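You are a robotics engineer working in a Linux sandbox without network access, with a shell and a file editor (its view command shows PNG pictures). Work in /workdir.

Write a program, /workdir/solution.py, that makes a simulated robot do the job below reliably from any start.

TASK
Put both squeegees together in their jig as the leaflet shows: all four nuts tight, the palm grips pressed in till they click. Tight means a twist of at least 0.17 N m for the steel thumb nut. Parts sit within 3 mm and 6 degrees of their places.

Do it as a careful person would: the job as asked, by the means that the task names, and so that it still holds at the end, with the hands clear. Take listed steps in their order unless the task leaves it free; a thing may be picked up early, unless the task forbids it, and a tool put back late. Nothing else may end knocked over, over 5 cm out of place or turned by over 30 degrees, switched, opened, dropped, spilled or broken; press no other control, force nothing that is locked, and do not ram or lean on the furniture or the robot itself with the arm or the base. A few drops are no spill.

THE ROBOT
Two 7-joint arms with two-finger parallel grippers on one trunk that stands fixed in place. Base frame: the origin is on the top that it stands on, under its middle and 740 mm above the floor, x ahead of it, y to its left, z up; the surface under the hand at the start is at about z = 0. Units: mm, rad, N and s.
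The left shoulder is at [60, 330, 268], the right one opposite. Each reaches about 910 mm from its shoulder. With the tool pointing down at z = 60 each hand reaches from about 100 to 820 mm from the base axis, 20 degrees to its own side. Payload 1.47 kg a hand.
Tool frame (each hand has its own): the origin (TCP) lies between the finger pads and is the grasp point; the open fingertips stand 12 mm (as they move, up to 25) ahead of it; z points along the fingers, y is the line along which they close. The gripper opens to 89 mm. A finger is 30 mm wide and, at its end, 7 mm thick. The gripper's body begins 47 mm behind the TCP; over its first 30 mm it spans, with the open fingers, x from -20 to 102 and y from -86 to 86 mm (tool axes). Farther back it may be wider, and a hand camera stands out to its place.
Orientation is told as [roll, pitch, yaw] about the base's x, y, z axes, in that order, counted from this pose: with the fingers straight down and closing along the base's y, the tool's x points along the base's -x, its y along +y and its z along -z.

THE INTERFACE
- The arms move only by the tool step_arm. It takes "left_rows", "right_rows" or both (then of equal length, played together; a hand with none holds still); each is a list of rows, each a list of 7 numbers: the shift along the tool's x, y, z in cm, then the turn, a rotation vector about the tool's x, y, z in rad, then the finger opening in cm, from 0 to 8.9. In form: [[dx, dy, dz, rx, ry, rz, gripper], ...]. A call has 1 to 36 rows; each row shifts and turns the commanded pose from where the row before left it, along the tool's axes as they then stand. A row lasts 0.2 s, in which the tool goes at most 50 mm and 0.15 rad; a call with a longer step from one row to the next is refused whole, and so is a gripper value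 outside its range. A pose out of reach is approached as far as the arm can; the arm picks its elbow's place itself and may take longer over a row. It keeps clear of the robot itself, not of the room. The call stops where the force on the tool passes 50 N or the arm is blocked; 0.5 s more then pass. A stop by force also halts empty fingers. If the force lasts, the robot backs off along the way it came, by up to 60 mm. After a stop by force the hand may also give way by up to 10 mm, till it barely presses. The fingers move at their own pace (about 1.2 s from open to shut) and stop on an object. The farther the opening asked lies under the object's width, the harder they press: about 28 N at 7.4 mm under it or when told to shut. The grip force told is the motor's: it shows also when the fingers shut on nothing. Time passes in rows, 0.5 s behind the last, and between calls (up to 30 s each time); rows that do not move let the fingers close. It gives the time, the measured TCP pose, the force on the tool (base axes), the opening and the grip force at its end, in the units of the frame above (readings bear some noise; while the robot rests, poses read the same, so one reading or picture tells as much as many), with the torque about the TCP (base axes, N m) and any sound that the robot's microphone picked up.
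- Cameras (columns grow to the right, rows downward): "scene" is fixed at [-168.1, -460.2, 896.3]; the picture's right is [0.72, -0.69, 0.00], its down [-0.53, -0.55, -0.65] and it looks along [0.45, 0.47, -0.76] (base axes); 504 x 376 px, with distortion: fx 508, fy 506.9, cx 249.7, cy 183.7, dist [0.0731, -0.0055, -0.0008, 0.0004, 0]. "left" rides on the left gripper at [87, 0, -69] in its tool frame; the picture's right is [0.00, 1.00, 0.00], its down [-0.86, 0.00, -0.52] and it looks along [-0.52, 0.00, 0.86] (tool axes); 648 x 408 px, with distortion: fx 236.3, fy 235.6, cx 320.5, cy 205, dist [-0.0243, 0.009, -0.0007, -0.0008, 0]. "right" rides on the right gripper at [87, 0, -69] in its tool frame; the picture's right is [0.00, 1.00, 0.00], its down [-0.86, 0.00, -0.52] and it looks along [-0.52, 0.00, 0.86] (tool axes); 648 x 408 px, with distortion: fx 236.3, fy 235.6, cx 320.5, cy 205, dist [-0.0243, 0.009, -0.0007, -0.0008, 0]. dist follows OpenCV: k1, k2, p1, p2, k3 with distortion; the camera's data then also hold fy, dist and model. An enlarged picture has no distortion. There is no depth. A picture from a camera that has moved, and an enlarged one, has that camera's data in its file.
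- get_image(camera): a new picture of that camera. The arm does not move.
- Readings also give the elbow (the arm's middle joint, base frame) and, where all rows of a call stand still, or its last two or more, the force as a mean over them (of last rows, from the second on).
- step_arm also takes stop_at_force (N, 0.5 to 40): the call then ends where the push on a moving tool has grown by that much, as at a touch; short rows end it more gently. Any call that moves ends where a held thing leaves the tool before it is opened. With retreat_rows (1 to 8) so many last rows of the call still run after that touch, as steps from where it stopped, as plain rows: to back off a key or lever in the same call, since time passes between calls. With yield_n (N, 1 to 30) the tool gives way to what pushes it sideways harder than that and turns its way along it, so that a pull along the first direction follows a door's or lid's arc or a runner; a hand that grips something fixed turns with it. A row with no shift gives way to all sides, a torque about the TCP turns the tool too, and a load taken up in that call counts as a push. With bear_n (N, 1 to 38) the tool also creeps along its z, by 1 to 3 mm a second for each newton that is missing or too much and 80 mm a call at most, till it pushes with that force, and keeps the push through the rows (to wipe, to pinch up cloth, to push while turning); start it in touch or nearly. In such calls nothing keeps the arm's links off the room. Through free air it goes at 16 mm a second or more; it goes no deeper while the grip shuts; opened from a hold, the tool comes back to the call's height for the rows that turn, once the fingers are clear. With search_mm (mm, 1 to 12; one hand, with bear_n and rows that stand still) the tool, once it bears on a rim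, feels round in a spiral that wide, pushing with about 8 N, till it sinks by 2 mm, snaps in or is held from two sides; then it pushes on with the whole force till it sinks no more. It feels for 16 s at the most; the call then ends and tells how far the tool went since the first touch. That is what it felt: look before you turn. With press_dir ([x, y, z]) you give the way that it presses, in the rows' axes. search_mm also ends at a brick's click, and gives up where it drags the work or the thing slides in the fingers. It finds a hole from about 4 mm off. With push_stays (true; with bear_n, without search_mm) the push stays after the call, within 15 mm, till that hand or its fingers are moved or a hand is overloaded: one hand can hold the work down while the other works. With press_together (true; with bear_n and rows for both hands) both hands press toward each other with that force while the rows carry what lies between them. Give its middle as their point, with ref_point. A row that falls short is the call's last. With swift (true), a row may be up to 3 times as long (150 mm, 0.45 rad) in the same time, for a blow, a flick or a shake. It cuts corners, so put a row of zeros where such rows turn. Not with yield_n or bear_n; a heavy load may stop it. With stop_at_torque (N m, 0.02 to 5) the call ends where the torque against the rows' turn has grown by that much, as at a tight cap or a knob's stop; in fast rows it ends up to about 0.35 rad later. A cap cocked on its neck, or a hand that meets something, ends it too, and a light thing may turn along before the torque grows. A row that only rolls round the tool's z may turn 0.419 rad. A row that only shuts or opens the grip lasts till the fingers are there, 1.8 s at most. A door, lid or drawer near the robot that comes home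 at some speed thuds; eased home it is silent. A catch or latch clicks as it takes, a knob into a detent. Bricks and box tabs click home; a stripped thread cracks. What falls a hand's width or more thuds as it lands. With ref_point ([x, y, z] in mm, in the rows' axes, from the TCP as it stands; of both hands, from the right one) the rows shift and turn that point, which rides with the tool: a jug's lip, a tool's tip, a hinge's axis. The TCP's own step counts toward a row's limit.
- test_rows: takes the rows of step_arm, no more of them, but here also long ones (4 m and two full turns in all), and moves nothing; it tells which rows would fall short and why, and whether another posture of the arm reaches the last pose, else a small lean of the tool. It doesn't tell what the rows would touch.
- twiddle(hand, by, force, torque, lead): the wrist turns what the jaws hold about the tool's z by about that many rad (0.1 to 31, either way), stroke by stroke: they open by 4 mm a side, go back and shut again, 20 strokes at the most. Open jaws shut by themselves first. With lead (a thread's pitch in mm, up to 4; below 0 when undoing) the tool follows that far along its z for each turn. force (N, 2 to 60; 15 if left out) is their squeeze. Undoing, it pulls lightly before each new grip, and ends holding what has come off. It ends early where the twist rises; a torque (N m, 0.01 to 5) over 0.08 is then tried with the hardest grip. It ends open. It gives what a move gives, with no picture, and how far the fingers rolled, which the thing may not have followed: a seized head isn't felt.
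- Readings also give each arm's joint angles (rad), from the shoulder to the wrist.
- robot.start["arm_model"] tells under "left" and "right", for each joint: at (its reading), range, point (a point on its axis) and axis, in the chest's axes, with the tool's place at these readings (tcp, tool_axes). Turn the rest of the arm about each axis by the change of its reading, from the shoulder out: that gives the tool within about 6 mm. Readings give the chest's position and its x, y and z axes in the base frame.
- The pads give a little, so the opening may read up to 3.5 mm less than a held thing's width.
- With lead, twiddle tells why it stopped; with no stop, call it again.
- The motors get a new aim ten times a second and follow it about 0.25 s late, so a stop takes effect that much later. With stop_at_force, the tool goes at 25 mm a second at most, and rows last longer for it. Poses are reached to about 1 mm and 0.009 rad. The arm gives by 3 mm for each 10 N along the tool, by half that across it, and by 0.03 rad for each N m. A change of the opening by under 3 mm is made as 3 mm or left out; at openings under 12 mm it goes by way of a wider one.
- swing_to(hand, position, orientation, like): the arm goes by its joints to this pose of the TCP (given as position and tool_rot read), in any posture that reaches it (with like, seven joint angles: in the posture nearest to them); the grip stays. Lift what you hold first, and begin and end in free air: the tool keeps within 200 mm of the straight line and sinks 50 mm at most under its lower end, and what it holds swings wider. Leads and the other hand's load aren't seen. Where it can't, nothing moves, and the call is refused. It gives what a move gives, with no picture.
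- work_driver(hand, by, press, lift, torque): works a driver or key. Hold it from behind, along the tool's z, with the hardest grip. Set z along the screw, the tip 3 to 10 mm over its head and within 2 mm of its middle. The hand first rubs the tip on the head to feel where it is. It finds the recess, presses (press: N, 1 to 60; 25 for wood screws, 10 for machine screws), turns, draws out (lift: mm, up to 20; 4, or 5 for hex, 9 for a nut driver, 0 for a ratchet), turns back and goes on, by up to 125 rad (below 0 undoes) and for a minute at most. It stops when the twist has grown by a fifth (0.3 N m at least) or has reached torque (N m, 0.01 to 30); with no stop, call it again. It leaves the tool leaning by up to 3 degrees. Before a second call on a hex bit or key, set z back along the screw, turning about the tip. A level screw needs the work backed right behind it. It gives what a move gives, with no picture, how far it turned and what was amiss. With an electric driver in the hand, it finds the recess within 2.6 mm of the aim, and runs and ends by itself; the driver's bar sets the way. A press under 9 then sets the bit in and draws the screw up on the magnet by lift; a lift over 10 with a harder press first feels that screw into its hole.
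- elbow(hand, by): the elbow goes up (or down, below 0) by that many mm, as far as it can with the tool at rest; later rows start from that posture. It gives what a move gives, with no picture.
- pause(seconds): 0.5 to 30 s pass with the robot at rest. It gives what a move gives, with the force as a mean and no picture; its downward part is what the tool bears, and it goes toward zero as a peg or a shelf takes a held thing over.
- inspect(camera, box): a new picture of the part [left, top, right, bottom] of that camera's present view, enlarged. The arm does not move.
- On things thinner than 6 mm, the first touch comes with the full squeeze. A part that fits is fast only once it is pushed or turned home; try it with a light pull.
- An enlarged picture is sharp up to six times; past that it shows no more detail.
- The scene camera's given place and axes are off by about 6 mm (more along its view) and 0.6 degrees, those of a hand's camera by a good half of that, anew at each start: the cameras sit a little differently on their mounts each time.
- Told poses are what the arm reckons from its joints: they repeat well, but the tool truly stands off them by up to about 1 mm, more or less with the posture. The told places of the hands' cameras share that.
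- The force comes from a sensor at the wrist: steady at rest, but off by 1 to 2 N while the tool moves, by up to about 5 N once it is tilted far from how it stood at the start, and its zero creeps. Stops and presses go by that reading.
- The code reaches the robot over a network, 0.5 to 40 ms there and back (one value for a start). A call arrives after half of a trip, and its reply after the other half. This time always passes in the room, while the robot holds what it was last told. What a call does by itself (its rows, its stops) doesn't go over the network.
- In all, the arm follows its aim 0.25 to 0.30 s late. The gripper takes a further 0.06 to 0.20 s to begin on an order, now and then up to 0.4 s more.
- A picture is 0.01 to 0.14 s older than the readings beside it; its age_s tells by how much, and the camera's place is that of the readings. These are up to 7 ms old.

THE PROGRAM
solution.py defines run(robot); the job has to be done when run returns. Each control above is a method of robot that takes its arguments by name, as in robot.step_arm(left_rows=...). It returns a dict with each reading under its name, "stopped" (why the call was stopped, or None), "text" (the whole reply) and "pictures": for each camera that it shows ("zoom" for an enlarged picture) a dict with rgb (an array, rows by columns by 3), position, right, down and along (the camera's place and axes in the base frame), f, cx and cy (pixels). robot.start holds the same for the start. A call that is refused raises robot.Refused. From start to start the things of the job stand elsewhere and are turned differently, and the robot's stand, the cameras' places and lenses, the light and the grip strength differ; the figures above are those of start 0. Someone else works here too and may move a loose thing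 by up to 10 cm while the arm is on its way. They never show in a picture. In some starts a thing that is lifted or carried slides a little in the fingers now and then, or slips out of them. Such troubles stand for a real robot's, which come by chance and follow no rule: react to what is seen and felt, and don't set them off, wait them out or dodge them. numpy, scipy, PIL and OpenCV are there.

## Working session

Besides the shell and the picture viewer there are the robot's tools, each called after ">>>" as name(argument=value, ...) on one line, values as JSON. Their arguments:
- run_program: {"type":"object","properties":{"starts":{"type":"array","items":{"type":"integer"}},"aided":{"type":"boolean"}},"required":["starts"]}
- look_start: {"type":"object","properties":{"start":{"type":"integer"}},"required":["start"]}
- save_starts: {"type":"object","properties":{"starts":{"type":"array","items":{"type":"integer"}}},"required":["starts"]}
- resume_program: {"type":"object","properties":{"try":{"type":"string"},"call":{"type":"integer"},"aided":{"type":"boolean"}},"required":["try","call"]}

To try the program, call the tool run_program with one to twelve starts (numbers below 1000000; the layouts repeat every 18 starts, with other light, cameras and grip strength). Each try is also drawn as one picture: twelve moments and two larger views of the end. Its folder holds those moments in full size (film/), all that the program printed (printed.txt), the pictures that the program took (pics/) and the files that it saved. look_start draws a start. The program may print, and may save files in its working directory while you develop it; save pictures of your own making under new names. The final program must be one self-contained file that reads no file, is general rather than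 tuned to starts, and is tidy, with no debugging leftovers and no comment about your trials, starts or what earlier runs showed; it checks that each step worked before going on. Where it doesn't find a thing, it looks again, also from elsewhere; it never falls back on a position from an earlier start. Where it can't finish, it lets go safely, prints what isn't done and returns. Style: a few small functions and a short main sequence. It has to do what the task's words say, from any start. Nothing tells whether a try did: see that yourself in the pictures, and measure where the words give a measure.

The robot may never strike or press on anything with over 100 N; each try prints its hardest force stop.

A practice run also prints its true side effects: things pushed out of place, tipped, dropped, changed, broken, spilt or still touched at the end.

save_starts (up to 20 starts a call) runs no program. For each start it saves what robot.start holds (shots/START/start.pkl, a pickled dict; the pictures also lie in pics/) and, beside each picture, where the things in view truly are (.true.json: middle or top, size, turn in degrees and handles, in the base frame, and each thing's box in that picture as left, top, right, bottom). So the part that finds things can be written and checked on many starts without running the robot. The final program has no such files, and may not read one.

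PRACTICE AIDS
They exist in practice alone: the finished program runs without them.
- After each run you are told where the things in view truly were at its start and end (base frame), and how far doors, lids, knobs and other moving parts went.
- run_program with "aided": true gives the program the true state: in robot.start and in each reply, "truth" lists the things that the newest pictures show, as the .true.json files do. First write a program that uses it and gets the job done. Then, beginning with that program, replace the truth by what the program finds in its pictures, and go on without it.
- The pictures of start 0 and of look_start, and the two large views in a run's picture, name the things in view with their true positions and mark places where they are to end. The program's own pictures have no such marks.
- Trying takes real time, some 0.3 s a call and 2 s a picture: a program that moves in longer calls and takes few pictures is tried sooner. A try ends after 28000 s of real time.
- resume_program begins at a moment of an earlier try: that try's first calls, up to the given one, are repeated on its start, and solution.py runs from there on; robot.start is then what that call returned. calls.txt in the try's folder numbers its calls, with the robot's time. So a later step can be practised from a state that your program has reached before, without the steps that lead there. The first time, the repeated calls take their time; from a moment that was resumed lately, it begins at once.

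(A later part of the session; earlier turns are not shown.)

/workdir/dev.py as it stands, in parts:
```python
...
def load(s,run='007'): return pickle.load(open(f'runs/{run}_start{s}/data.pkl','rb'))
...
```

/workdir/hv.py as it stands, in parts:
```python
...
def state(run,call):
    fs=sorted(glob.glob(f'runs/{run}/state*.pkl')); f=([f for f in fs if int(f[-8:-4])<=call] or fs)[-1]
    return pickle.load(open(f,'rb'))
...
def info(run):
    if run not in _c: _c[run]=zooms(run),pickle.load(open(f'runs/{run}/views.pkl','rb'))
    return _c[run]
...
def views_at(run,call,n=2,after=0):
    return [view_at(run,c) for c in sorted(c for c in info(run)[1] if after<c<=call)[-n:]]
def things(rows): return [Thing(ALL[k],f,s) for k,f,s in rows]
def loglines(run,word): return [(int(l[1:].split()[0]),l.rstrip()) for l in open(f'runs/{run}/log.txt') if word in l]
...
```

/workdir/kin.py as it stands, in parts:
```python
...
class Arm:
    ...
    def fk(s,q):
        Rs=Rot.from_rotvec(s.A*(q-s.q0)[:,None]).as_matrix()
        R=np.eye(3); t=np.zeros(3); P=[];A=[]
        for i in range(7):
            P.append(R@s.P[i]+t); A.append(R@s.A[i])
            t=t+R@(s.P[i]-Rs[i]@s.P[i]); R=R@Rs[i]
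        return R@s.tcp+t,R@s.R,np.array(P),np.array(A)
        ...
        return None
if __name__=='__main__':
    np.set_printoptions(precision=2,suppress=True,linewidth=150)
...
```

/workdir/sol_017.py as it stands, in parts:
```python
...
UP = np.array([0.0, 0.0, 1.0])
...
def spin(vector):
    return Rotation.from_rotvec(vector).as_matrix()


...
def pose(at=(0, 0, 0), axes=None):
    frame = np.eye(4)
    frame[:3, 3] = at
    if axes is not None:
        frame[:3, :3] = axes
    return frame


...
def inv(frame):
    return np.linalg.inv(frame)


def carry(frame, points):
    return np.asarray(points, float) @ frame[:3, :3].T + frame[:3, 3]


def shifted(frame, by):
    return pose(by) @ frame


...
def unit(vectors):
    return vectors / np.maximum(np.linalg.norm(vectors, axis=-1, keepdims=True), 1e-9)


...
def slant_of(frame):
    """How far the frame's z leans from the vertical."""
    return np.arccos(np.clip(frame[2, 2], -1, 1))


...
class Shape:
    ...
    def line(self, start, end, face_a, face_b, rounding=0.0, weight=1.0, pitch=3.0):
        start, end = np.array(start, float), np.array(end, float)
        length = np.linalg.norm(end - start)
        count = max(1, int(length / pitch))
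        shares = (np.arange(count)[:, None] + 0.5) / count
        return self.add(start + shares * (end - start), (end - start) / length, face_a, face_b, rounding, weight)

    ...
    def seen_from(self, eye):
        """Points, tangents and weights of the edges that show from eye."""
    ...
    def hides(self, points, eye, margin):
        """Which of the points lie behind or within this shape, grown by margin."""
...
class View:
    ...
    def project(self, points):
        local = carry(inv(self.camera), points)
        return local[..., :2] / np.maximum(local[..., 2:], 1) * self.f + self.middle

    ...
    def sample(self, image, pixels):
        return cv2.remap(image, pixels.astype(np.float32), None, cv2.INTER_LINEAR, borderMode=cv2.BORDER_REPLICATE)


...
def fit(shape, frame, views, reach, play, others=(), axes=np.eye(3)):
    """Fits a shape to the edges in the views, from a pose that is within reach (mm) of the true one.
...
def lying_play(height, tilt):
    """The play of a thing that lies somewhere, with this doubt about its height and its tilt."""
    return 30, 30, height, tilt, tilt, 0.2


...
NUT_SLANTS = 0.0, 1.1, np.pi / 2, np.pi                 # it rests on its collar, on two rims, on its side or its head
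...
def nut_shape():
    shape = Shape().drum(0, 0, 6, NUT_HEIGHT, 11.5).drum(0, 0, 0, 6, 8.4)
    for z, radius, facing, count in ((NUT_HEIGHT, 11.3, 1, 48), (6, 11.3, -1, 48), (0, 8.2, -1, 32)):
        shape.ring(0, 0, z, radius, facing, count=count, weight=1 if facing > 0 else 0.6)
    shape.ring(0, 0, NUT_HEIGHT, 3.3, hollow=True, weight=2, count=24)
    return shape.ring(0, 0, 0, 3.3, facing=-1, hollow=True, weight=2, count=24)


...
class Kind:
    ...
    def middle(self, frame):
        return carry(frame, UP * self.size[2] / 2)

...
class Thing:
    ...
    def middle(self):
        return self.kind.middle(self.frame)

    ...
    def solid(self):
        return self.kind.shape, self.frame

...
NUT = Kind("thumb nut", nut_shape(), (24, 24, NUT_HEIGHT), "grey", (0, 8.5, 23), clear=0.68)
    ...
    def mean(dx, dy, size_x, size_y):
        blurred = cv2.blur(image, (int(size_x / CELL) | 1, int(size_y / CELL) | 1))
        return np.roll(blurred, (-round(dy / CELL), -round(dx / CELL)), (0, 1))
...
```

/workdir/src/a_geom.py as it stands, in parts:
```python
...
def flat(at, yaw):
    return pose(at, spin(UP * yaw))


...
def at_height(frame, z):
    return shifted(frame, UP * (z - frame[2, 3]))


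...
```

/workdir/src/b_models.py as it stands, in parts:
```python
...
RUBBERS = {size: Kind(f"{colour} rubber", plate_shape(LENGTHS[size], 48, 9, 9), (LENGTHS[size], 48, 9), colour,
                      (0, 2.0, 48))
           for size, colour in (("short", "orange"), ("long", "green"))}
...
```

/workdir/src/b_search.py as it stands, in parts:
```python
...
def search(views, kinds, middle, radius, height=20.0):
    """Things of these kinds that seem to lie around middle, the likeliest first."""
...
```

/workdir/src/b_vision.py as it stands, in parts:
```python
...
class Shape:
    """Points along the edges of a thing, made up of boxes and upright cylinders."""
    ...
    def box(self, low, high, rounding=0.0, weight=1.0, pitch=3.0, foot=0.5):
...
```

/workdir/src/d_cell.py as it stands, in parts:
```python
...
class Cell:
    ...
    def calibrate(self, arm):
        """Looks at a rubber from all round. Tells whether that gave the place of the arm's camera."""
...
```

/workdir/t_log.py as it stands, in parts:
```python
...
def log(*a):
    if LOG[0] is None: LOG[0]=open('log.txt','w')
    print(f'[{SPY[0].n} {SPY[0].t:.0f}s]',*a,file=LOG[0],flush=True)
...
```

```bash
cd /workdir && cat > t1.py <<'E'
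import kin
from dev import *
a=kin.Arm('right'); 
x,R,P,A=a.fk(np.array([-0.429,-0.899,0.435,3.159,0.44,0.885,0.138])); print(x,'\n',P,'\nS-W',np.linalg.norm(P[4]-P[0]))
x,R,P,A=a.fk(np.array([0,-0.899,0,3.159,0,0.885,0.138])); print(x,'S-W',np.linalg.norm(P[4]-P[0]))
for q4 in (2.6,2.8,2.9,3.0,3.1,3.159):
    x,R,P,A=a.fk(np.array([0,-0.899,0,q4,0,0.885,0.138])); print(q4,np.linalg.norm(P[4]-P[0]))
E
python t1.py; for s in 181 182 185 187 194 195 196 197; do python - <<E
import re,numpy as np
for l in open('runs/017_start$s/log.txt'):
    m=re.search(r'plan (\w+) cost (\S+) from \[([^\]]+)\] (y\S+)( lean\[[^\]]+\])? to \[([^\]]+)\]',l)
    if m:
        sh=np.array([60,330 if m[1]=='left' else -330]); r=[np.linalg.norm(np.array(m[k].split(),float)[:2]-sh) for k in(3,6)]
        if (r[0]<215 and not m[5]) or r[1]<215: print($s,l[:150].strip(),np.round(r))
E
done | cut -c1-190; grep -A12 "from \[ *2[45].* -3[56]" runs/017_start194/log.txt | head -30 | cut -c1-170
```

```text
[ 249.87 -360.62   77.78] 
 [[  60.   -330.2   268.2 ]
 [  60.   -330.2   268.2 ]
 [-148.6  -234.83  450.6 ]
 [-112.41 -226.98  487.82]
 [ 181.52 -328.39  324.7 ]
 [ 181.52 -328.39  324.7 ]
 [ 250.17 -360.58  227.58]] 
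S-W 134.0286004395979
[ 252.1  -330.31   86.69] S-W 134.0518316385389
2.6 298.12335603058534
2.8 240.31712339516972
2.9 210.7741754567806
3.0 181.03188965345566
3.1 151.35761629642133
3.159 134.0518316385389
185 [661 1584s]  plan right cost 0.0+1.4+0.2 from [ 261.3 -370.    38.9] y92.2 to [ 337.2 -119.4   75. ] y-90.2 seat calls 2 [205. 348.]
187 [329 463s]  plan right cost 0.0+1.4+0.1 from [ 263.7 -364.8   42. ] y90.0 to [243.8 -70.3  78.8] y-90.4 seat calls 2 [207. 318.]
194 [583 1076s]  plan right cost 0.0+1.2+0.0 from [ 250.3 -359.8   41.6] y175.8 to [295.2 -62.2  86.2] y-119.7 seat calls 2 [193. 356.]
195 [347 504s]  plan right cost 0.0+1.4+0.1 from [ 264.1 -364.3   41.6] y90.2 to [245.2 -70.4  78.2] y-89.7 seat calls 2 [207. 319.]
196 [560 1111s]  plan left cost 0.0+1.2+0.3 from [ 83.  520.2  33.8] y-98.8 to [294.8 237.6  85.7] y150.0 seat calls 2 [192. 252.]
197 [375 542s]  plan right cost 0.0+1.2+0.0 from [ 250.1 -359.7   40.9] y158.3 to [230.6  21.5  85.8] y-120.0 seat calls 2 [192. 391.]
197 [391 564s]  plan right cost 0.0+1.2+0.0 from [ 250.4 -359.8   41.4] y-167.9 to [230.6  21.5  85.8] y-120.0 seat calls 2 [193. 391.]
197 [406 584s]  plan right cost 0.0+1.2+0.0 from [ 249.8 -360.1   41. ] y-179.7 to [230.6  21.5  85.8] y-120.0 seat calls 2 [192. 391.]
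197 [421 617s]  plan right cost 0.0+1.2+0.0 from [ 250.  -360.1   41.3] y147.0 to [230.6  21.5  85.8] y-120.0 seat calls 2 [192. 391.]
197 [436 639s]  plan right cost 0.0+1.3+0.0 from [ 250.2 -360.1   41.1] y-149.4 to [230.6  21.5  85.8] y-120.0 seat calls 2 [193. 391.]
197 [451 660s]  plan right cost 0.0+1.4+0.0 from [ 249.8 -360.    40.6] y116.6 to [230.6  21.5  85.8] y-120.0 seat calls 2 [192. 391.]
197 [466 682s]  plan right cost 0.0+1.2+0.0 from [ 250.2 -359.7   41.2] y171.2 to [230.6  21.5  85.8] y-120.0 seat calls 2 [193. 391.]
197 [481 712s]  plan right cost 0.0+1.2+0.0 from [ 250.2 -360.1   41.3] y137.3 to [230.6  21.5  85.8] y-120.0 seat calls 2 [193. 391.]
197 [496 733s]  plan right cost 0.0+1.3+0.0 from [ 249.9 -360.1   41. ] y126.8 to [230.6  21.5  85.8] y-120.0 seat calls 2 [192. 391.]
197 [513 768s]  plan right cost 0.0+1.5+0.0 from [ 249.8 -359.7   40.6] y-121.7 to [230.6  21.5  85.8] y-120.0 seat calls 2 [192. 391.]
197 [789 1593s]  plan left cost 0.0+1.0+0.0 from [254.9 374.   41.3] y-155.0 to [ 248.7 -101.2   85.1] y119.9 seat calls 2 [200. 471.]
[583 1076s]  plan right cost 0.0+1.2+0.0 from [ 250.3 -359.8   41.6] y175.8 to [295.2 -62.2  86.2] y-119.7 seat calls 2
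[587 1083s]   last look [0.4 0.4 0. ]r[ 0.  0. -0.] sc 0.9
[591 1091s]   picked: w 23.1 hold off [ 0.2 -0.6  0.8]r[ 0.   0.  -0.1]
[595 1094s]    in hand [-0.4  0.6 -0. ] [ 0. -0.  0.] 0.88 
[598 1097s]   sight [-0.4 -0.6  0.3]r[ 0. -0. -0.] sc 0.85 load sc 0.85
[603 1103s]    lowered True over goal 11.3 part vs seat [-0.1  0.2  8.3]r[0.1 0.3 0. ]
[604 1110s]      ~ step_arm {'bear_n': 10, 'search_mm': 4} | the right went: [-3.5, -0.6, 0.1] / stopped in row 5 (right hand): SANK
[604 1110s]    pressed dz -3.4 part vs seat [ 2.1 -2.4  4.9]r[ 0.7  0.7 -0.7]
[608 1176s]      ~ twiddle {'by': 31} | fingers rolled: 18.5 / strokes: 7
[608 1176s]    twisted [ 1.9  0.2 -4.3] [293.4 -62.1  77.5]
[609 1236s]      ~ twiddle {'by': 31} | fingers rolled: 15.882 / strokes: 6
[609 1236s]    twisted [ 0.3 -0.2 -2.5] [293.7 -62.3  75. ]
[610 1269s]      ~ twiddle {'by': 31} | fingers rolled: 3.595 / strokes: 4 / stopped: TORQUE
```

```bash
cd /workdir && cat > solution.py <<'E'
def run(robot):
    def show(tag,r): print(tag,r['t'],r['right_position'],r['right_tool_rot'],r['right_joint angles'],r['right_elbow'],[l[:200] for l in r['text'].split('\n') if not l.startswith(('left_','right_','chest','t:','right joints'))])
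    down=[[0,0,0.286,0,0,0,3.7]]*13+[[0,0,0,0,0,0,3.7]]*2
    up=[[0,0,-3.718,0,0,0,3.7]]+[[0,0,0,0,0,0,3.7]]*3
    show('plain down',robot.step_arm(right_rows=[[0,0,1.859,0,0,0,3.7]]*2+[[0,0,0,0,0,0,3.7]]*3))
    show('up',robot.step_arm(right_rows=up))
    for by in (-30,-40,-60):
        try: show(f'elbow {by}',robot.elbow(hand='right',by=by))
        except robot.Refused as e: print('refused',e)
        show('guarded down',robot.step_arm(right_rows=down,stop_at_force=5))
        show('still',robot.step_arm(right_rows=[[0,0,0,0,0,0,3.7]]*10))
        show('up',robot.step_arm(right_rows=up))
    show('away',robot.step_arm(right_rows=[[0,0,-3,0,0,0,3.7]]*2+[[-3,-2,0,0,0,0,3.7]]*4+[[0,0,0,0,0,0,3.7]]*3))
    show('back',robot.step_arm(right_rows=[[3,2,0,0,0,0,3.7]]*4+[[0,0,3,0,0,0,3.7]]*2+[[0,0,0,0,0,0,3.7]]*3))
E
```

```text
(no output)
```

>>> resume_program(try="017_start197", call=425)

```text
start 197: the program ran to its end; ended at 660 s after 16 calls; force stops 0; side effects: none; picture: runs/019_start197/film.png
truly, at the start (base frame, mm): squeegee jig middle [290.0, -25.0, 12.0], turned 0.0 degrees; long squeegee holder middle [547.0, 307.0, 25.0], turned -125.0 degrees; green squeegee rubber middle [389.0, -315.0, 20.0], turned -90.0 degrees; long clamp strip middle [314.0, 275.0, 19.0], turned -90.0 degrees; short squeegee holder middle [489.0, -416.0, 25.0], turned -77.0 degrees; orange squeegee rubber middle [389.0, 275.0, 20.0], turned -90.0 degrees; short clamp strip middle [314.0, -315.0, 19.0], turned -90.0 degrees; steel thumb nut middle [255.0, 374.0, 17.0], turned 71.0 degrees; steel thumb nut middle [231.0, 270.0, 17.0], turned 106.0 degrees; palm grip middle [110.0, 171.0, 8.0], turned 34.0 degrees; steel thumb nut middle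 [250.0, -360.0, 17.0], turned -90.0 degrees; palm grip middle [250.0, -245.0, 16.0], turned -90.0 degrees; leaflet middle [655.0, -20.0, 133.0], turned -90.0 degrees; squeegees parts board middle [380.0, 275.0, 8.0], turned -90.0 degrees; squeegees parts board middle [380.0, -315.0, 8.0], turned -90.0 degrees
truly, at the end (base frame, mm): squeegee jig middle [290.0, -25.0, 12.0], turned 0.0 degrees; long squeegee holder middle [290.0, 45.0, 35.0], turned 0.0 degrees; green squeegee rubber middle [291.0, 13.0, 30.0], turned 0.0 degrees; long clamp strip middle [291.0, 21.0, 38.0], turned 0.0 degrees; short squeegee holder middle [290.0, -78.0, 35.0], turned 0.0 degrees; orange squeegee rubber middle [290.0, -110.0, 30.0], turned 0.0 degrees; short clamp strip middle [289.0, -101.0, 38.0], turned -180.0 degrees; steel thumb nut middle [255.0, 374.0, 17.0], turned 71.0 degrees; steel thumb nut middle [231.0, 270.0, 17.0], turned 106.0 degrees; palm grip middle [110.0, 171.0, 8.0], turned 34.0 degrees; steel thumb nut middle [250.0, -360.0, 17.0], turned -90.0 degrees; steel thumb nut middle [105.0, -425.0, 9.0], turned -56.0 degrees; palm grip middle [250.0, -245.0, 16.0], turned -90.0 degrees; squeegees parts board middle [380.0, -315.0, 8.0], turned -90.0 degrees
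plain down 627.1 [250.4, -360.1, 79.0] [0.002, -0.002, 2.568] [-0.429, -0.902, 0.435, 3.156, 0.438, 0.892, 0.138] [-113.0, -226.0, 486.9] ["right hand out of reach, approached as far as the arm can: row 1 (row 1: the arm would meet the robot's body; short by 16.0 mm and 0.0 rad)"]
up 628.4 [250.7, -360.8, 115.6] [0.0, 0.0, 2.566] [-0.457, -1.033, 0.384, 3.091, 0.372, 1.082, 0.141] [-135.1, -212.1, 459.8] []
elbow -30 629.5 [250.3, -360.3, 116.3] [0.002, 0.0, 2.566] [-0.649, -1.119, 0.607, 3.072, 0.588, 1.178, -0.03] [-117.1, -158.1, 435.0] []
guarded down 633.1 [250.0, -360.7, 77.9] [0.002, -0.002, 2.568] [-0.415, -0.895, 0.412, 3.159, 0.417, 0.881, 0.15] [-113.0, -230.8, 488.9] []
still 635.7 [250.1, -360.7, 78.0] [0.002, 0.0, 2.566] [-0.415, -0.897, 0.412, 3.159, 0.417, 0.881, 0.15] [-112.9, -230.0, 489.0] []
up 637.0 [250.4, -360.6, 115.6] [0.002, 0.0, 2.566] [-0.442, -1.03, 0.365, 3.091, 0.354, 1.077, 0.155] [-136.0, -217.2, 461.0] []
elbow -40 638.7 [250.4, -360.6, 115.5] [-0.002, 0.0, 2.566] [0.394, -1.157, -0.675, 3.065, -0.656, 1.215, 0.92] [-159.9, -457.0, 424.1] []
guarded down 642.3 [250.2, -360.4, 77.2] [0.002, -0.002, 2.566] [0.358, -1.012, -0.773, 3.128, -0.768, 1.025, 0.92] [-141.1, -444.0, 455.1] []
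still 644.9 [250.4, -360.5, 77.3] [0.002, 0.0, 2.566] [0.358, -1.012, -0.773, 3.128, -0.768, 1.025, 0.92] [-141.1, -444.0, 455.1] []
up 646.3 [250.3, -360.7, 114.6] [0.0, 0.0, 2.566] [0.394, -1.152, -0.677, 3.067, -0.658, 1.213, 0.918] [-158.8, -457.0, 425.0] []
elbow -60 647.3 [250.2, -360.7, 114.5] [0.0, -0.002, 2.567] [0.63, -1.358, -0.899, 3.033, -0.881, 1.428, 1.119] [-141.8, -528.1, 361.9] []
guarded down 650.9 [250.4, -360.7, 77.0] [0.002, 0.0, 2.566] [0.599, -1.271, -1.058, 3.089, -1.044, 1.299, 1.127] [-139.0, -521.0, 378.9] []
still 653.5 [250.5, -360.7, 77.0] [0.002, 0.0, 2.566] [0.599, -1.271, -1.058, 3.089, -1.044, 1.299, 1.127] [-139.0, -521.0, 378.9] []
up 654.9 [250.2, -360.6, 114.2] [0.002, 0.0, 2.566] [0.634, -1.361, -0.901, 3.033, -0.887, 1.429, 1.122] [-141.1, -528.9, 361.0] []
away 657.2 [192.7, -228.3, 174.7] [0.002, 0.0, 2.566] [1.011, -1.286, -0.314, 2.997, -0.304, 1.426, 1.539] [-68.2, -564.8, 398.0] []
back 659.6 [250.1, -360.6, 115.1] [0.002, 0.0, 2.567] [0.634, -1.361, -0.897, 3.032, -0.883, 1.431, 1.122] [-140.8, -529.2, 360.8] []
```

```bash
cd /workdir && cp sol_017.py solution.py
cat > ds.py <<'E'
from hv import *
def vec(s): return np.array(s.split(),float)
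def parse_pose(s):
    m=re.match(r'\[([^\]]+)\] y(\S+)(?: lean\[([^\]]+)\])?( INV)?',s)
    lean=np.radians(np.r_[vec(m[3]),0]) if m[3] else np.zeros(3)
    if m[4] and not m[3]: lean=np.array([np.pi,0,0])
    return pose(vec(m[1]),spin(lean)@spin(UP*np.radians(float(m[2]))))
def examines(kind,runs='017'):
    out=[]
    for d in sorted(glob.glob(f'runs/{runs}_start*')):
        run=d[5:]; last=None
        for c,l in loglines(run,f'examine {kind.name}'):
            m=re.search(r'\[([^\]]+)\] (\S+) (\w+) -> (.*)',l.split('] ',1)[1])
            vs=[v for v in sorted(info(run)[1]) if v<=c][-2:]
            if vs[-1]!=c: continue
            out.append(dict(run=run,call=c,at=vec(m[1]),gs=float(m[2]),found=None if m[4].startswith('None') else parse_pose(m[4]),sc=float(m[4].split('sc ')[1].split()[0]) if 'sc' in m[4] else 0))
    return out
def solids(run,call): return [t.solid() for t in things(state(run,call)['assembly'])]
E
cat > m1.py <<'E'
from ds import *
import time
BINS=8
def edge_maps(view,scale):
    tones=cv2.GaussianBlur(view.tones,(0,0),max(0.1,0.3/scale))
    tones=cv2.resize(np.log(tones),None,fx=scale,fy=scale,interpolation=cv2.INTER_AREA)
    grey=tones.mean(2,keepdims=True); tones=np.dstack([grey,(tones-grey)*2/np.sqrt(3)])
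    gy,gx=np.gradient(tones,axis=(0,1))
    a,b,c=(gx*gx).sum(2),(gx*gy).sum(2),(gy*gy).sum(2)
    angle=0.5*np.arctan2(2*b,a-c); strength=2*np.sqrt(a+c)
    rows,cols=np.indices(strength.shape,np.float32); n=np.dstack([np.cos(angle),np.sin(angle)]); at=np.dstack([cols,rows])
    crest=(strength>=view.sample(strength,at+n))&(strength>=view.sample(strength,at-n))
    side=np.maximum(view.sample(strength,at+2*n),view.sample(strength,at-2*n))
    clear=crest*strength**2/(strength**2+(FLOOR+2*np.percentile(strength,25))**2)
    maps=[clear*np.cos(angle-k*np.pi/BINS)**POW for k in range(BINS)]+[clear]
    return [(cv2.dilate(m,np.ones((3,3)))*.5+cv2.dilate(m,cv2.getStructuringElement(cv2.MORPH_ELLIPSE,(5,5)))*WIDE+m*(0.5-WIDE)).astype(np.float32) for m in maps]
FLOOR,POW,WIDE,BAND,NEG,KN,PPM=0.03,8,0.3,2.5,0.6,0.5,2.0
def nut_look():
    s=nut_shape()
    for a in np.arange(12)*np.pi/6:
        o=np.array([np.cos(a),np.sin(a),0]); s.line(o*11.5+UP*7,o*11.5+UP*17,o,o,weight=KN,pitch=2)
    return s
def template(shape,frame,view,scale,centre):
    eye=carry(inv(frame),view.camera[:3,3])
    p,t,w=shape.seen_from(eye); ray=unit(p-eye); across=unit(np.cross(t,ray))
    band=np.vstack([p+BAND*across,p-BAND*across]); band=band[~shape.hides(band+60*unit(band-eye),eye,BAND-1)]
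    px=view.project(carry(frame,np.vstack([p,band,p+t]))); n=len(p)
    d=px[-n:]-px[:n]; k=np.rint((np.arctan2(d[:,1],d[:,0])+np.pi/2)/np.pi*BINS).astype(int)%BINS
    off=np.rint((px[:-n]-view.project(centre))*scale).astype(int)
    return off,np.r_[k,[BINS]*len(band)].astype(int),np.r_[w/w.sum(),np.full(len(band),-NEG/max(1,len(band)))]
def sweep(kind,shape,turns,views,middle,doubt,heights):
    ticks=np.arange(-doubt,doubt+.1,0.75)
    grid=np.stack(np.meshgrid(middle[0]+ticks,middle[1]+ticks,heights),-1).reshape(len(ticks),-1,3)
    centre=grid.mean((0,1)); frames=[pose(centre,a)@pose(-UP*kind.size[2]/2) for a in turns]
    total=np.zeros((len(frames),*grid.shape[:2]),np.float32)
    for view in views:
        scale=min(1,PPM*np.linalg.norm(centre-view.camera[:3,3])/view.f); maps=edge_maps(view,scale)
        px=((view.project(grid)+0.5)*scale-0.5).astype(np.float32); H,W=maps[0].shape; pad=int(np.linalg.norm(kind.size)*PPM)
        maps=[np.pad(m,pad) for m in maps]
        for i,frame in enumerate(frames):
            S=np.zeros((H,W),np.float32)
            for (dx,dy),k,w in zip(*template(shape,frame,view,scale,centre)): S+=np.float32(w)*maps[k][pad+dy:pad+dy+H,pad+dx:pad+dx+W]
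            total[i]+=cv2.remap(S,px,None,cv2.INTER_LINEAR)/len(views)
    flat_=total.reshape(len(frames),-1); best=flat_.argmax(1); G=grid.reshape(-1,3)
    return sorted([(shifted(f,G[b]-centre),float(s[b])) for f,b,s in zip(frames,best,flat_)],key=lambda r:-r[1])
TURNS=[spin(UP*k*np.pi/12)@spin([0,s,0]) for s in NUT_SLANTS for k in range(24 if np.sin(s)>0.1 else 1)]
def one(e):
    vs=views_at(e['run'],e['call']); R=sweep(NUT,nut_look(),TURNS,vs,e['at'],24,np.arange(6,32,1.25))
    f,s=R[0]; other=next(s2 for f2,s2 in R if f2[:3,2]@f[:3,2]<0.8)
    g,sc=fit(NUT.shape,f,vs,1.5,lying_play(3,0.1))
    return f,s,other,g,sc,vs
if __name__=='__main__':
    E=examines(NUT); print(len(E))
    for e in E:
        t0=time.time(); f,s,other,g,sc,vs=one(e)
        d='' if e['found'] is None else f"d{NUT.middle(g)-NUT.middle(e['found'])} a{np.degrees(np.arccos(min(1,g[:3,2]@e['found'][:3,2]))):.0f} old {e['sc']}"
        print(e['run'][-3:],e['call'],f"{s:.2f} next {other:.2f} fit {sc:.2f} slant {np.degrees(slant_of(g)):.0f} z {NUT.middle(g)[2]:.1f}",d,flush=True)
    print(time.time()-t0)
E
python m1.py
```

```text
93
181 370 0.46 next 0.20 fit 0.82 slant 1 z 16.7 d[0.03 0.04 0.03] a1 old 0.82
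181 450 0.49 next 0.18 fit 0.80 slant 1 z 8.9 d[-0.12 -0.11 -0.1 ] a1 old 0.8
181 501 0.47 next 0.17 fit 0.85 slant 1 z 17.8 d[ 0.02 -0.11 -0.02] a1 old 0.85
181 550 0.47 next 0.19 fit 0.85 slant 1 z 17.5 d[ 0.1   0.01 -0.04] a1 old 0.85
182 477 0.41 next 0.24 fit 0.80 slant 90 z 10.6 d[-0.04 -0.03 -0.23] a0 old 0.81
182 498 0.44 next 0.29 fit 0.88 slant 0 z 16.6 d[0.04 0.07 0.08] a0 old 0.88
182 522 0.04 next 0.03 fit 0.11 slant 63 z 30.7 
182 532 0.39 next 0.27 fit 0.73 slant 179 z 15.9 d[-0.17 -0.02 -0.39] a1 old 0.74
182 558 0.31 next 0.22 fit 0.64 slant 62 z 18.9 
182 568 0.39 next 0.23 fit 0.65 slant 62 z 20.1 
182 579 0.44 next 0.19 fit 0.79 slant 1 z 8.9 d[ 0.    0.   -0.13] a1 old 0.8
182 620 0.48 next 0.22 fit 0.90 slant 2 z 16.7 d[ 0.07 -0.04 -0.07] a2 old 0.9
182 671 0.49 next 0.19 fit 0.87 slant 0 z 17.1 d[0.09 0.03 0.11] a0 old 0.87
182 706 0.34 next 0.29 fit 0.86 slant 1 z 17.4 d[ 0.06 -0.06 -0.04] a1 old 0.86
182 761 0.38 next 0.27 fit 0.73 slant 89 z 11.7 d[-0.19  0.01 -0.26] a1 old 0.73
182 802 0.38 next 0.28 fit 0.76 slant 89 z 10.9 d[-0.03 -0.02 -0.03] a1 old 0.77
182 841 0.42 next 0.26 fit 0.80 slant 87 z 19.8 d[ 0.   -0.04 -0.02] a3 old 0.8
182 859 0.40 next 0.26 fit 0.79 slant 90 z 21.1 d[0.02 0.21 0.37] a0 old 0.81
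182 879 0.46 next 0.28 fit 0.82 slant 1 z 17.2 d[-0.    0.09  0.02] a1 old 0.83
182 926 0.25 next 0.18 fit 0.60 slant 95 z 18.0 
182 957 0.22 next 0.17 fit 0.64 slant 66 z 24.0 
182 966 0.27 next 0.18 fit 0.64 slant 63 z 26.5 
182 971 0.29 next 0.14 fit 0.67 slant 62 z 28.0 
182 1012 0.23 next 0.18 fit 0.65 slant 66 z 23.5 
182 1045 0.23 next 0.16 fit 0.62 slant 66 z 20.7 
182 1052 0.27 next 0.22 fit 0.47 slant 66 z 10.5 
182 1057 0.24 next 0.19 fit 0.57 slant 64 z 15.0 
185 448 0.42 next 0.17 fit 0.81 slant 0 z 15.7 d[-0.02 -0.03  0.06] a0 old 0.81
185 491 0.47 next 0.20 fit 0.88 slant 1 z 6.6 d[-0.01 -0.   -0.1 ] a1 old 0.88
185 524 0.42 next 0.18 fit 0.83 slant 1 z 13.9 d[ 0.06 -0.05 -0.05] a1 old 0.84
185 569 0.36 next 0.17 fit 0.82 slant 1 z 6.3 d[ 0.02 -0.01 -0.19] a1 old 0.81
185 609 0.41 next 0.18 fit 0.84 slant 1 z 6.7 d[-0.07  0.06 -0.2 ] a1 old 0.84
187 369 0.49 next 0.23 fit 0.83 slant 1 z 8.7 d[-0.    0.   -0.06] a1 old 0.83
187 393 0.48 next 0.18 fit 0.87 slant 1 z 16.8 d[ 0.09 -0.03 -0.1 ] a1 old 0.87
187 434 0.49 next 0.28 fit 0.86 slant 1 z 17.0 d[ 0.03 -0.05  0.04] a1 old 0.87
187 470 0.48 next 0.19 fit 0.86 slant 1 z 17.0 d[ 0.04 -0.2  -0.07] a1 old 0.87
187 517 0.45 next 0.15 fit 0.83 slant 1 z 17.2 d[-0.01 -0.03  0.02] a1 old 0.83
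187 556 0.46 next 0.20 fit 0.87 slant 1 z 16.7 d[ 0.06  0.03 -0.02] a1 old 0.87
187 609 0.42 next 0.20 fit 0.85 slant 1 z 16.8 d[ 0.11 -0.05  0.16] a1 old 0.85
187 647 0.45 next 0.20 fit 0.86 slant 0 z 16.9 d[ 0.25 -0.    0.03] a0 old 0.86
194 389 0.54 next 0.22 fit 0.87 slant 1 z 9.4 d[-0.05  0.03 -0.02] a1 old 0.87
194 429 0.49 next 0.19 fit 0.89 slant 1 z 17.5 d[ 0.02 -0.03 -0.08] a1 old 0.89
194 488 0.47 next 0.18 fit 0.81 slant 1 z 7.4 d[-0.12 -0.11 -0.25] a1 old 0.81
194 526 0.14 next 0.12 fit 0.25 slant 63 z 29.6 
194 538 0.47 next 0.22 fit 0.86 slant 1 z 9.7 d[-0.05  0.1  -0.03] a1 old 0.87
194 581 0.53 next 0.23 fit 0.83 slant 1 z 17.0 d[ 0.09 -0.04  0.03] a1 old 0.83
194 622 0.27 next 0.22 fit 0.60 slant 66 z 16.1 
194 671 0.44 next 0.21 fit 0.82 slant 1 z 7.8 d[-0.07 -0.03 -0.05] a1 old 0.82
194 723 0.45 next 0.20 fit 0.79 slant 1 z 7.3 d[-0.08 -0.01 -0.13] a1 old 0.79
194 766 0.48 next 0.20 fit 0.85 slant 0 z 15.3 d[ 0.03 -0.04 -0.05] a0 old 0.85
195 397 0.40 next 0.16 fit 0.75 slant 0 z 15.8 d[ 0.03 -0.04  0.  ] a0 old 0.75
195 436 0.50 next 0.21 fit 0.88 slant 1 z 15.7 d[ 0.01  0.04 -0.1 ] a1 old 0.88
195 483 0.45 next 0.23 fit 0.85 slant 1 z 16.4 d[ 0.08 -0.06 -0.05] a1 old 0.85
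195 518 0.44 next 0.18 fit 0.87 slant 1 z 16.7 d[ 0.05 -0.01  0.05] a1 old 0.87
195 561 0.41 next 0.29 fit 0.74 slant 88 z 11.2 d[ 0.14 -0.09 -0.28] a2 old 0.76
195 586 0.40 next 0.25 fit 0.70 slant 89 z 19.1 d[ 0.23 -0.1   0.62] a2 old 0.69
195 616 0.48 next 0.20 fit 0.85 slant 1 z 15.9 d[ 0.06 -0.06 -0.17] a1 old 0.85
195 657 0.17 next 0.17 fit 0.56 slant 86 z 31.8 
195 728 0.21 next 0.18 fit 0.60 slant 62 z 28.5 
195 739 0.15 next 0.15 fit 0.54 slant 89 z 32.4 
195 744 0.18 next 0.16 fit 0.58 slant 69 z 20.8 
195 775 0.22 next 0.19 fit 0.59 slant 93 z 29.8 
195 780 0.20 next 0.17 fit 0.60 slant 60 z 21.5 
195 797 0.20 next 0.16 fit 0.58 slant 68 z 22.2 
196 379 0.49 next 0.20 fit 0.86 slant 0 z 9.1 d[ 0.   -0.04 -0.09] a0 old 0.86
196 430 0.50 next 0.19 fit 0.91 slant 1 z 9.2 d[-0.1  0.1 -0.1] a1 old 0.91
196 477 0.44 next 0.23 fit 0.86 slant 1 z 8.9 d[-0.11  0.01 -0.12] a1 old 0.86
196 510 0.49 next 0.24 fit 0.90 slant 0 z 17.5 d[0.03 0.05 0.04] a0 old 0.89
196 558 0.51 next 0.23 fit 0.88 slant 1 z 9.2 d[-0.06  0.02 -0.04] a1 old 0.88
196 604 0.49 next 0.16 fit 0.89 slant 1 z 17.2 d[ 0.08 -0.06 -0.04] a1 old 0.89
197 373 0.44 next 0.26 fit 0.83 slant 1 z 16.2 d[ 0.01 -0.02 -0.05] a1 old 0.84
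197 389 0.46 next 0.24 fit 0.80 slant 0 z 16.7 d[-0.07  0.02 -0.07] a0 old 0.8
197 404 0.44 next 0.20 fit 0.77 slant 1 z 16.3 d[ 0.1   0.1  -0.06] a1 old 0.77
197 419 0.45 next 0.20 fit 0.79 slant 1 z 16.8 d[0.23 0.06 0.11] a1 old 0.8
197 434 0.47 next 0.20 fit 0.79 slant 1 z 16.4 d[ 0.02  0.08 -0.05] a1 old 0.79
197 449 0.45 next 0.20 fit 0.77 slant 1 z 16.0 d[0.21 0.04 0.04] a1 old 0.78
197 464 0.44 next 0.22 fit 0.77 slant 1 z 16.7 d[ 0.21 -0.06  0.07] a1 old 0.78
197 479 0.47 next 0.23 fit 0.83 slant 1 z 16.6 d[ 0.02  0.03 -0.01] a1 old 0.83
197 494 0.43 next 0.19 fit 0.73 slant 1 z 16.4 d[ 0.13 -0.02  0.07] a1 old 0.74
197 511 0.45 next 0.22 fit 0.80 slant 1 z 16.0 d[ 0.08 -0.07  0.03] a1 old 0.8
197 526 0.22 next 0.21 fit 0.34 slant 64 z 12.2 
197 536 0.43 next 0.25 fit 0.74 slant 179 z 16.4 d[-0.27  0.09 -0.19] a1 old 0.75
197 559 0.39 next 0.25 fit 0.70 slant 90 z 19.5 d[ 0.07 -0.01 -0.09] a1 old 0.69
197 577 0.35 next 0.26 fit 0.68 slant 90 z 19.7 d[2.04 0.68 4.14] a4 old 0.69
197 591 0.38 next 0.26 fit 0.73 slant 90 z 19.7 d[ 0.14 -0.05  0.46] a0 old 0.73
197 606 0.37 next 0.25 fit 0.71 slant 90 z 20.4 d[0.02 0.03 0.44] a0 old 0.72
197 624 0.39 next 0.26 fit 0.74 slant 88 z 19.8 d[-0.07 -0.16 -0.45] a2 old 0.76
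197 647 0.43 next 0.21 fit 0.78 slant 1 z 16.7 d[ 0.06  0.01 -0.2 ] a1 old 0.78
197 662 0.11 next 0.09 fit 0.36 slant 67 z 30.9 
197 672 0.41 next 0.18 fit 0.86 slant 1 z 16.9 d[ 0.02  0.01 -0.15] a1 old 0.85
197 718 0.48 next 0.20 fit 0.82 slant 1 z 8.6 d[-0.1   0.05 -0.06] a1 old 0.82
197 739 0.43 next 0.19 fit 0.85 slant 1 z 16.9 d[-0.09 -0.01 -0.09] a1 old 0.84
197 787 0.48 next 0.26 fit 0.82 slant 1 z 16.6 d[ 0.06 -0.08  0.01] a1 old 0.82
1.432973861694336
```

```bash
cd /workdir && python - <<'E'
import json
for t in json.load(open('shots/0/pics/000_scene.true.json'))['things']: print(t['name'],t['centre'],t.get('foot_top_z'),t.get('size'))
E
cat > m2.py <<'E'
from ds import *
import sys
def calib_sets(runs='017'):
    for d in sorted(glob.glob(f'runs/{runs}_start*')):
        run=d[5:]
        for c,l in loglines(run,'] calib'):
            vs=views_at(run,c,6); st=pickle.load(open(f'{d}/first.pkl','rb')); side=vs[0].side
            yield run,c,side,vs,parse_pose(l.split('] ',1)[1].split(']',2)[2].strip())
if __name__=='__main__':
  for run,c,side,vs,fr in calib_sets():
    kind=RUBBERS['long' if np.abs(fr[1,3]-{'180':-315,'181':-115,'182':-415,'183':-415,'185':-415,'187':-365,'188':-365,'192':35,'194':-315,'195':-365,'196':-15,'197':-315}[run[-3:]])<20 else 'short']
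    out=[]
    cams=[v.camera for v in vs]
    for shape,f in ((Shape().box(*kind.shape.boxes[0]),fr),(kind.shape,fr@flat([0,0,0],np.pi)),(kind.shape,fr)):
        for v,cam in zip(vs,cams): v.camera=cam
        e,g,s=calibrate(shape,at_height(f,13.7),vs); out.append(f"{e[:3,3]} {g[:3,3]} {s:.2f}")
    print(run[-3:],side[0],kind.name[:1],' | '.join(out),flush=True)
E
python m2.py
```

```text
squeegee jig [370.0, -20.0, 12.0] [0.0, 23.0] [230.0, 250.0, 23.0]
long squeegee holder [513.0, 352.0, 25.0] [8.0, 42.0] [200.0, 75.0, 34.0]
green squeegee rubber [389.0, -315.0, 20.0] [15.0, 24.0] [200.0, 48.0, 9.0]
long clamp strip [314.0, 275.0, 19.0] [15.0, 23.0] [200.0, 26.0, 8.0]
short squeegee holder [488.0, -315.0, 25.0] [8.0, 42.0] [140.0, 75.0, 34.0]
orange squeegee rubber [389.0, 275.0, 20.0] [15.0, 24.0] [140.0, 48.0, 9.0]
short clamp strip [314.0, -315.0, 19.0] [15.0, 23.0] [140.0, 26.0, 8.0]
steel thumb nut [151.0, 229.0, 9.0] [0.0, 18.0] [24.0, 24.0, 18.0]
steel thumb nut [233.0, 362.0, 17.0] [8.0, 26.0] [24.0, 24.0, 18.0]
palm grip [234.0, 147.0, 16.0] [8.0, 24.0] [80.0, 26.0, 16.0]
steel thumb nut [250.0, -360.0, 17.0] [8.0, 26.0] [24.0, 24.0, 18.0]
steel thumb nut [243.0, -459.0, 17.0] [8.0, 26.0] [24.0, 24.0, 18.0]
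palm grip [250.0, -245.0, 16.0] [8.0, 24.0] [80.0, 26.0, 16.0]
squeegees parts board [380.0, -315.0, 8.0] [0.0, 15.0] [300.0, 340.0, 15.0]
squeegees parts board [380.0, 275.0, 8.0] [0.0, 15.0] [300.0, 340.0, 15.0]
leaflet [662.0, -47.0, 133.0] [0.0, 265.0] [420.0, 193.0, 265.0]
180 l o [-0.22  2.63 -3.97] [388.95 274.88  14.23] 0.44 | [-0.09  2.92 -4.08] [388.98 274.9   14.51] 0.53 | [-0.11  2.82 -4.09] [388.95 274.87  14.33] 0.45
180 r g [-2.02 -1.4  -2.6 ] [ 389.19 -314.89   14.67] 0.47 | [-1.97 -1.27 -2.66] [ 389.18 -314.92   14.87] 0.54 | [-2.02 -1.41 -2.64] [ 389.19 -314.89   14.69] 0.46
181 l o [ 4.04 -0.33  1.65] [388.96 475.38  15.33] 0.49 | [ 4.04 -0.44  2.13] [389.03 475.33  15.1 ] 0.58 | [ 4.03 -0.31  1.78] [388.97 475.38  15.24] 0.48
181 r g [ 0.64  1.18 -6.17] [ 389.19 -115.04   15.04] 0.44 | [ 0.7   1.27 -6.2 ] [ 389.2  -114.97   15.14] 0.52 | [ 0.63  1.19 -6.23] [ 389.19 -115.03   15.06] 0.46
182 l o [-1.42  1.14 -2.73] [388.73 174.96  14.58] 0.58 | [-1.39  1.19 -2.68] [388.75 174.93  14.7 ] 0.66 | [-1.46  1.17 -2.74] [388.73 174.96  14.61] 0.56
182 r g [2.41 4.83 2.84] [ 389.23 -415.04   14.45] 0.50 | [2.57 5.01 2.8 ] [ 389.24 -415.     14.66] 0.57 | [2.49 4.92 2.86] [ 389.23 -415.03   14.48] 0.49
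183 r g [-0.39 -1.38 -2.07] [ 388.55 -414.48   14.71] 0.49 | [-0.39 -1.29 -2.02] [ 388.56 -414.5    14.8 ] 0.56 | [-0.46 -1.42 -2.07] [ 388.55 -414.48   14.69] 0.48
183 l o [ 0.69 -3.15 -1.29] [380.71 169.19  15.  ] 0.60 | [ 0.7  -3.13 -1.25] [380.71 169.2   15.06] 0.68 | [ 0.8  -3.21 -1.27] [380.7  169.18  15.01] 0.58
185 l o [-0.94 -0.12 -5.58] [389.29 175.24  14.47] 0.52 | [-0.88  0.07 -5.63] [389.31 175.25  14.67] 0.61 | [-0.9  -0.07 -5.63] [389.29 175.27  14.53] 0.52
185 r g [-4.31 -1.86 -1.65] [ 389.69 -415.58   12.95] 0.50 | [-4.3  -1.81 -1.59] [ 389.72 -415.57   13.02] 0.57 | [-4.42 -2.01 -1.61] [ 389.66 -415.59   12.86] 0.48
187 l o [ 0.8  -0.76 -0.76] [339.16 224.84  14.9 ] 0.56 | [ 0.86 -0.67 -0.72] [339.17 224.85  14.99] 0.64 | [ 0.78 -0.83 -0.74] [339.16 224.84  14.9 ] 0.55
187 r g [-2.3   1.29 -4.35] [ 338.66 -364.97   14.96] 0.50 | [-2.15  1.44 -4.36] [ 338.67 -365.     15.11] 0.56 | [-2.33  1.38 -4.39] [ 338.65 -364.97   14.99] 0.50
188 r g [-0.92  1.21  4.5 ] [ 339.58 -365.02   15.01] 0.50 | [-0.9   1.17  4.66] [ 339.6  -364.95   15.01] 0.57 | [-0.9   1.23  4.53] [ 339.58 -365.01   14.99] 0.48
192 l g [-1.59 -0.47  4.8 ] [339.05  34.94  14.66] 0.47 | [-1.52 -0.37  4.82] [339.06  34.94  14.77] 0.54 | [-1.59 -0.5   4.84] [339.05  34.94  14.63] 0.45
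192 r g [0.74 1.03 0.33] [339.28  34.94  14.7 ] 0.45 | [0.71 1.29 0.37] [339.29  34.97  14.8 ] 0.52 | [0.74 1.09 0.33] [339.28  34.95  14.71] 0.45
194 l o [-0.4   1.03  0.59] [389.92 275.43  14.19] 0.46 | [-0.33  1.19  0.72] [389.99 275.45  14.23] 0.53 | [-0.47  1.16  0.67] [389.92 275.43  14.16] 0.46
194 r g [-0.83  0.58  0.94] [ 389.09 -314.88   15.47] 0.47 | [-0.73  0.5   1.11] [ 389.09 -314.8    15.42] 0.55 | [-0.85  0.62  0.94] [ 389.1  -314.88   15.48] 0.44
195 l o [-0.49 -0.73  3.15] [339.75 225.09  13.92] 0.49 | [-0.4  -0.59  3.15] [339.78 225.09  14.05] 0.58 | [-0.48 -0.67  3.19] [339.76 225.1   13.92] 0.50
195 r g [0.91 1.23 0.88] [ 338.94 -364.36   14.5 ] 0.41 | [1.31 1.32 0.54] [ 338.99 -364.37   14.79] 0.47 | [0.96 1.35 0.84] [ 338.94 -364.36   14.56] 0.43
196 l o [-2.35  0.02 -1.08] [389.5  574.9   14.98] 0.67 | [-2.06  0.38 -0.93] [389.46 574.86  15.08] 0.71 | [-2.5   0.11 -0.94] [389.53 574.89  14.91] 0.54
196 r g [ 4.02 -2.9  -3.38] [389.09 -15.06  15.06] 0.49 | [ 4.07 -2.91 -3.28] [389.1  -15.07  15.04] 0.56 | [ 4.1  -2.98 -3.4 ] [389.09 -15.06  15.04] 0.48
197 l o [0.44 0.59 2.56] [389.27 274.9   14.78] 0.49 | [0.59 0.96 2.69] [389.33 274.92  14.87] 0.60 | [0.52 0.66 2.63] [389.27 274.9   14.77] 0.48
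197 r g [-2.44  4.   -3.69] [ 388.99 -314.84   14.65] 0.41 | [-2.47  4.52 -3.77] [ 389.04 -314.76   15.01] 0.49 | [-2.57  4.15 -3.75] [ 389.   -314.84   14.72] 0.39
```

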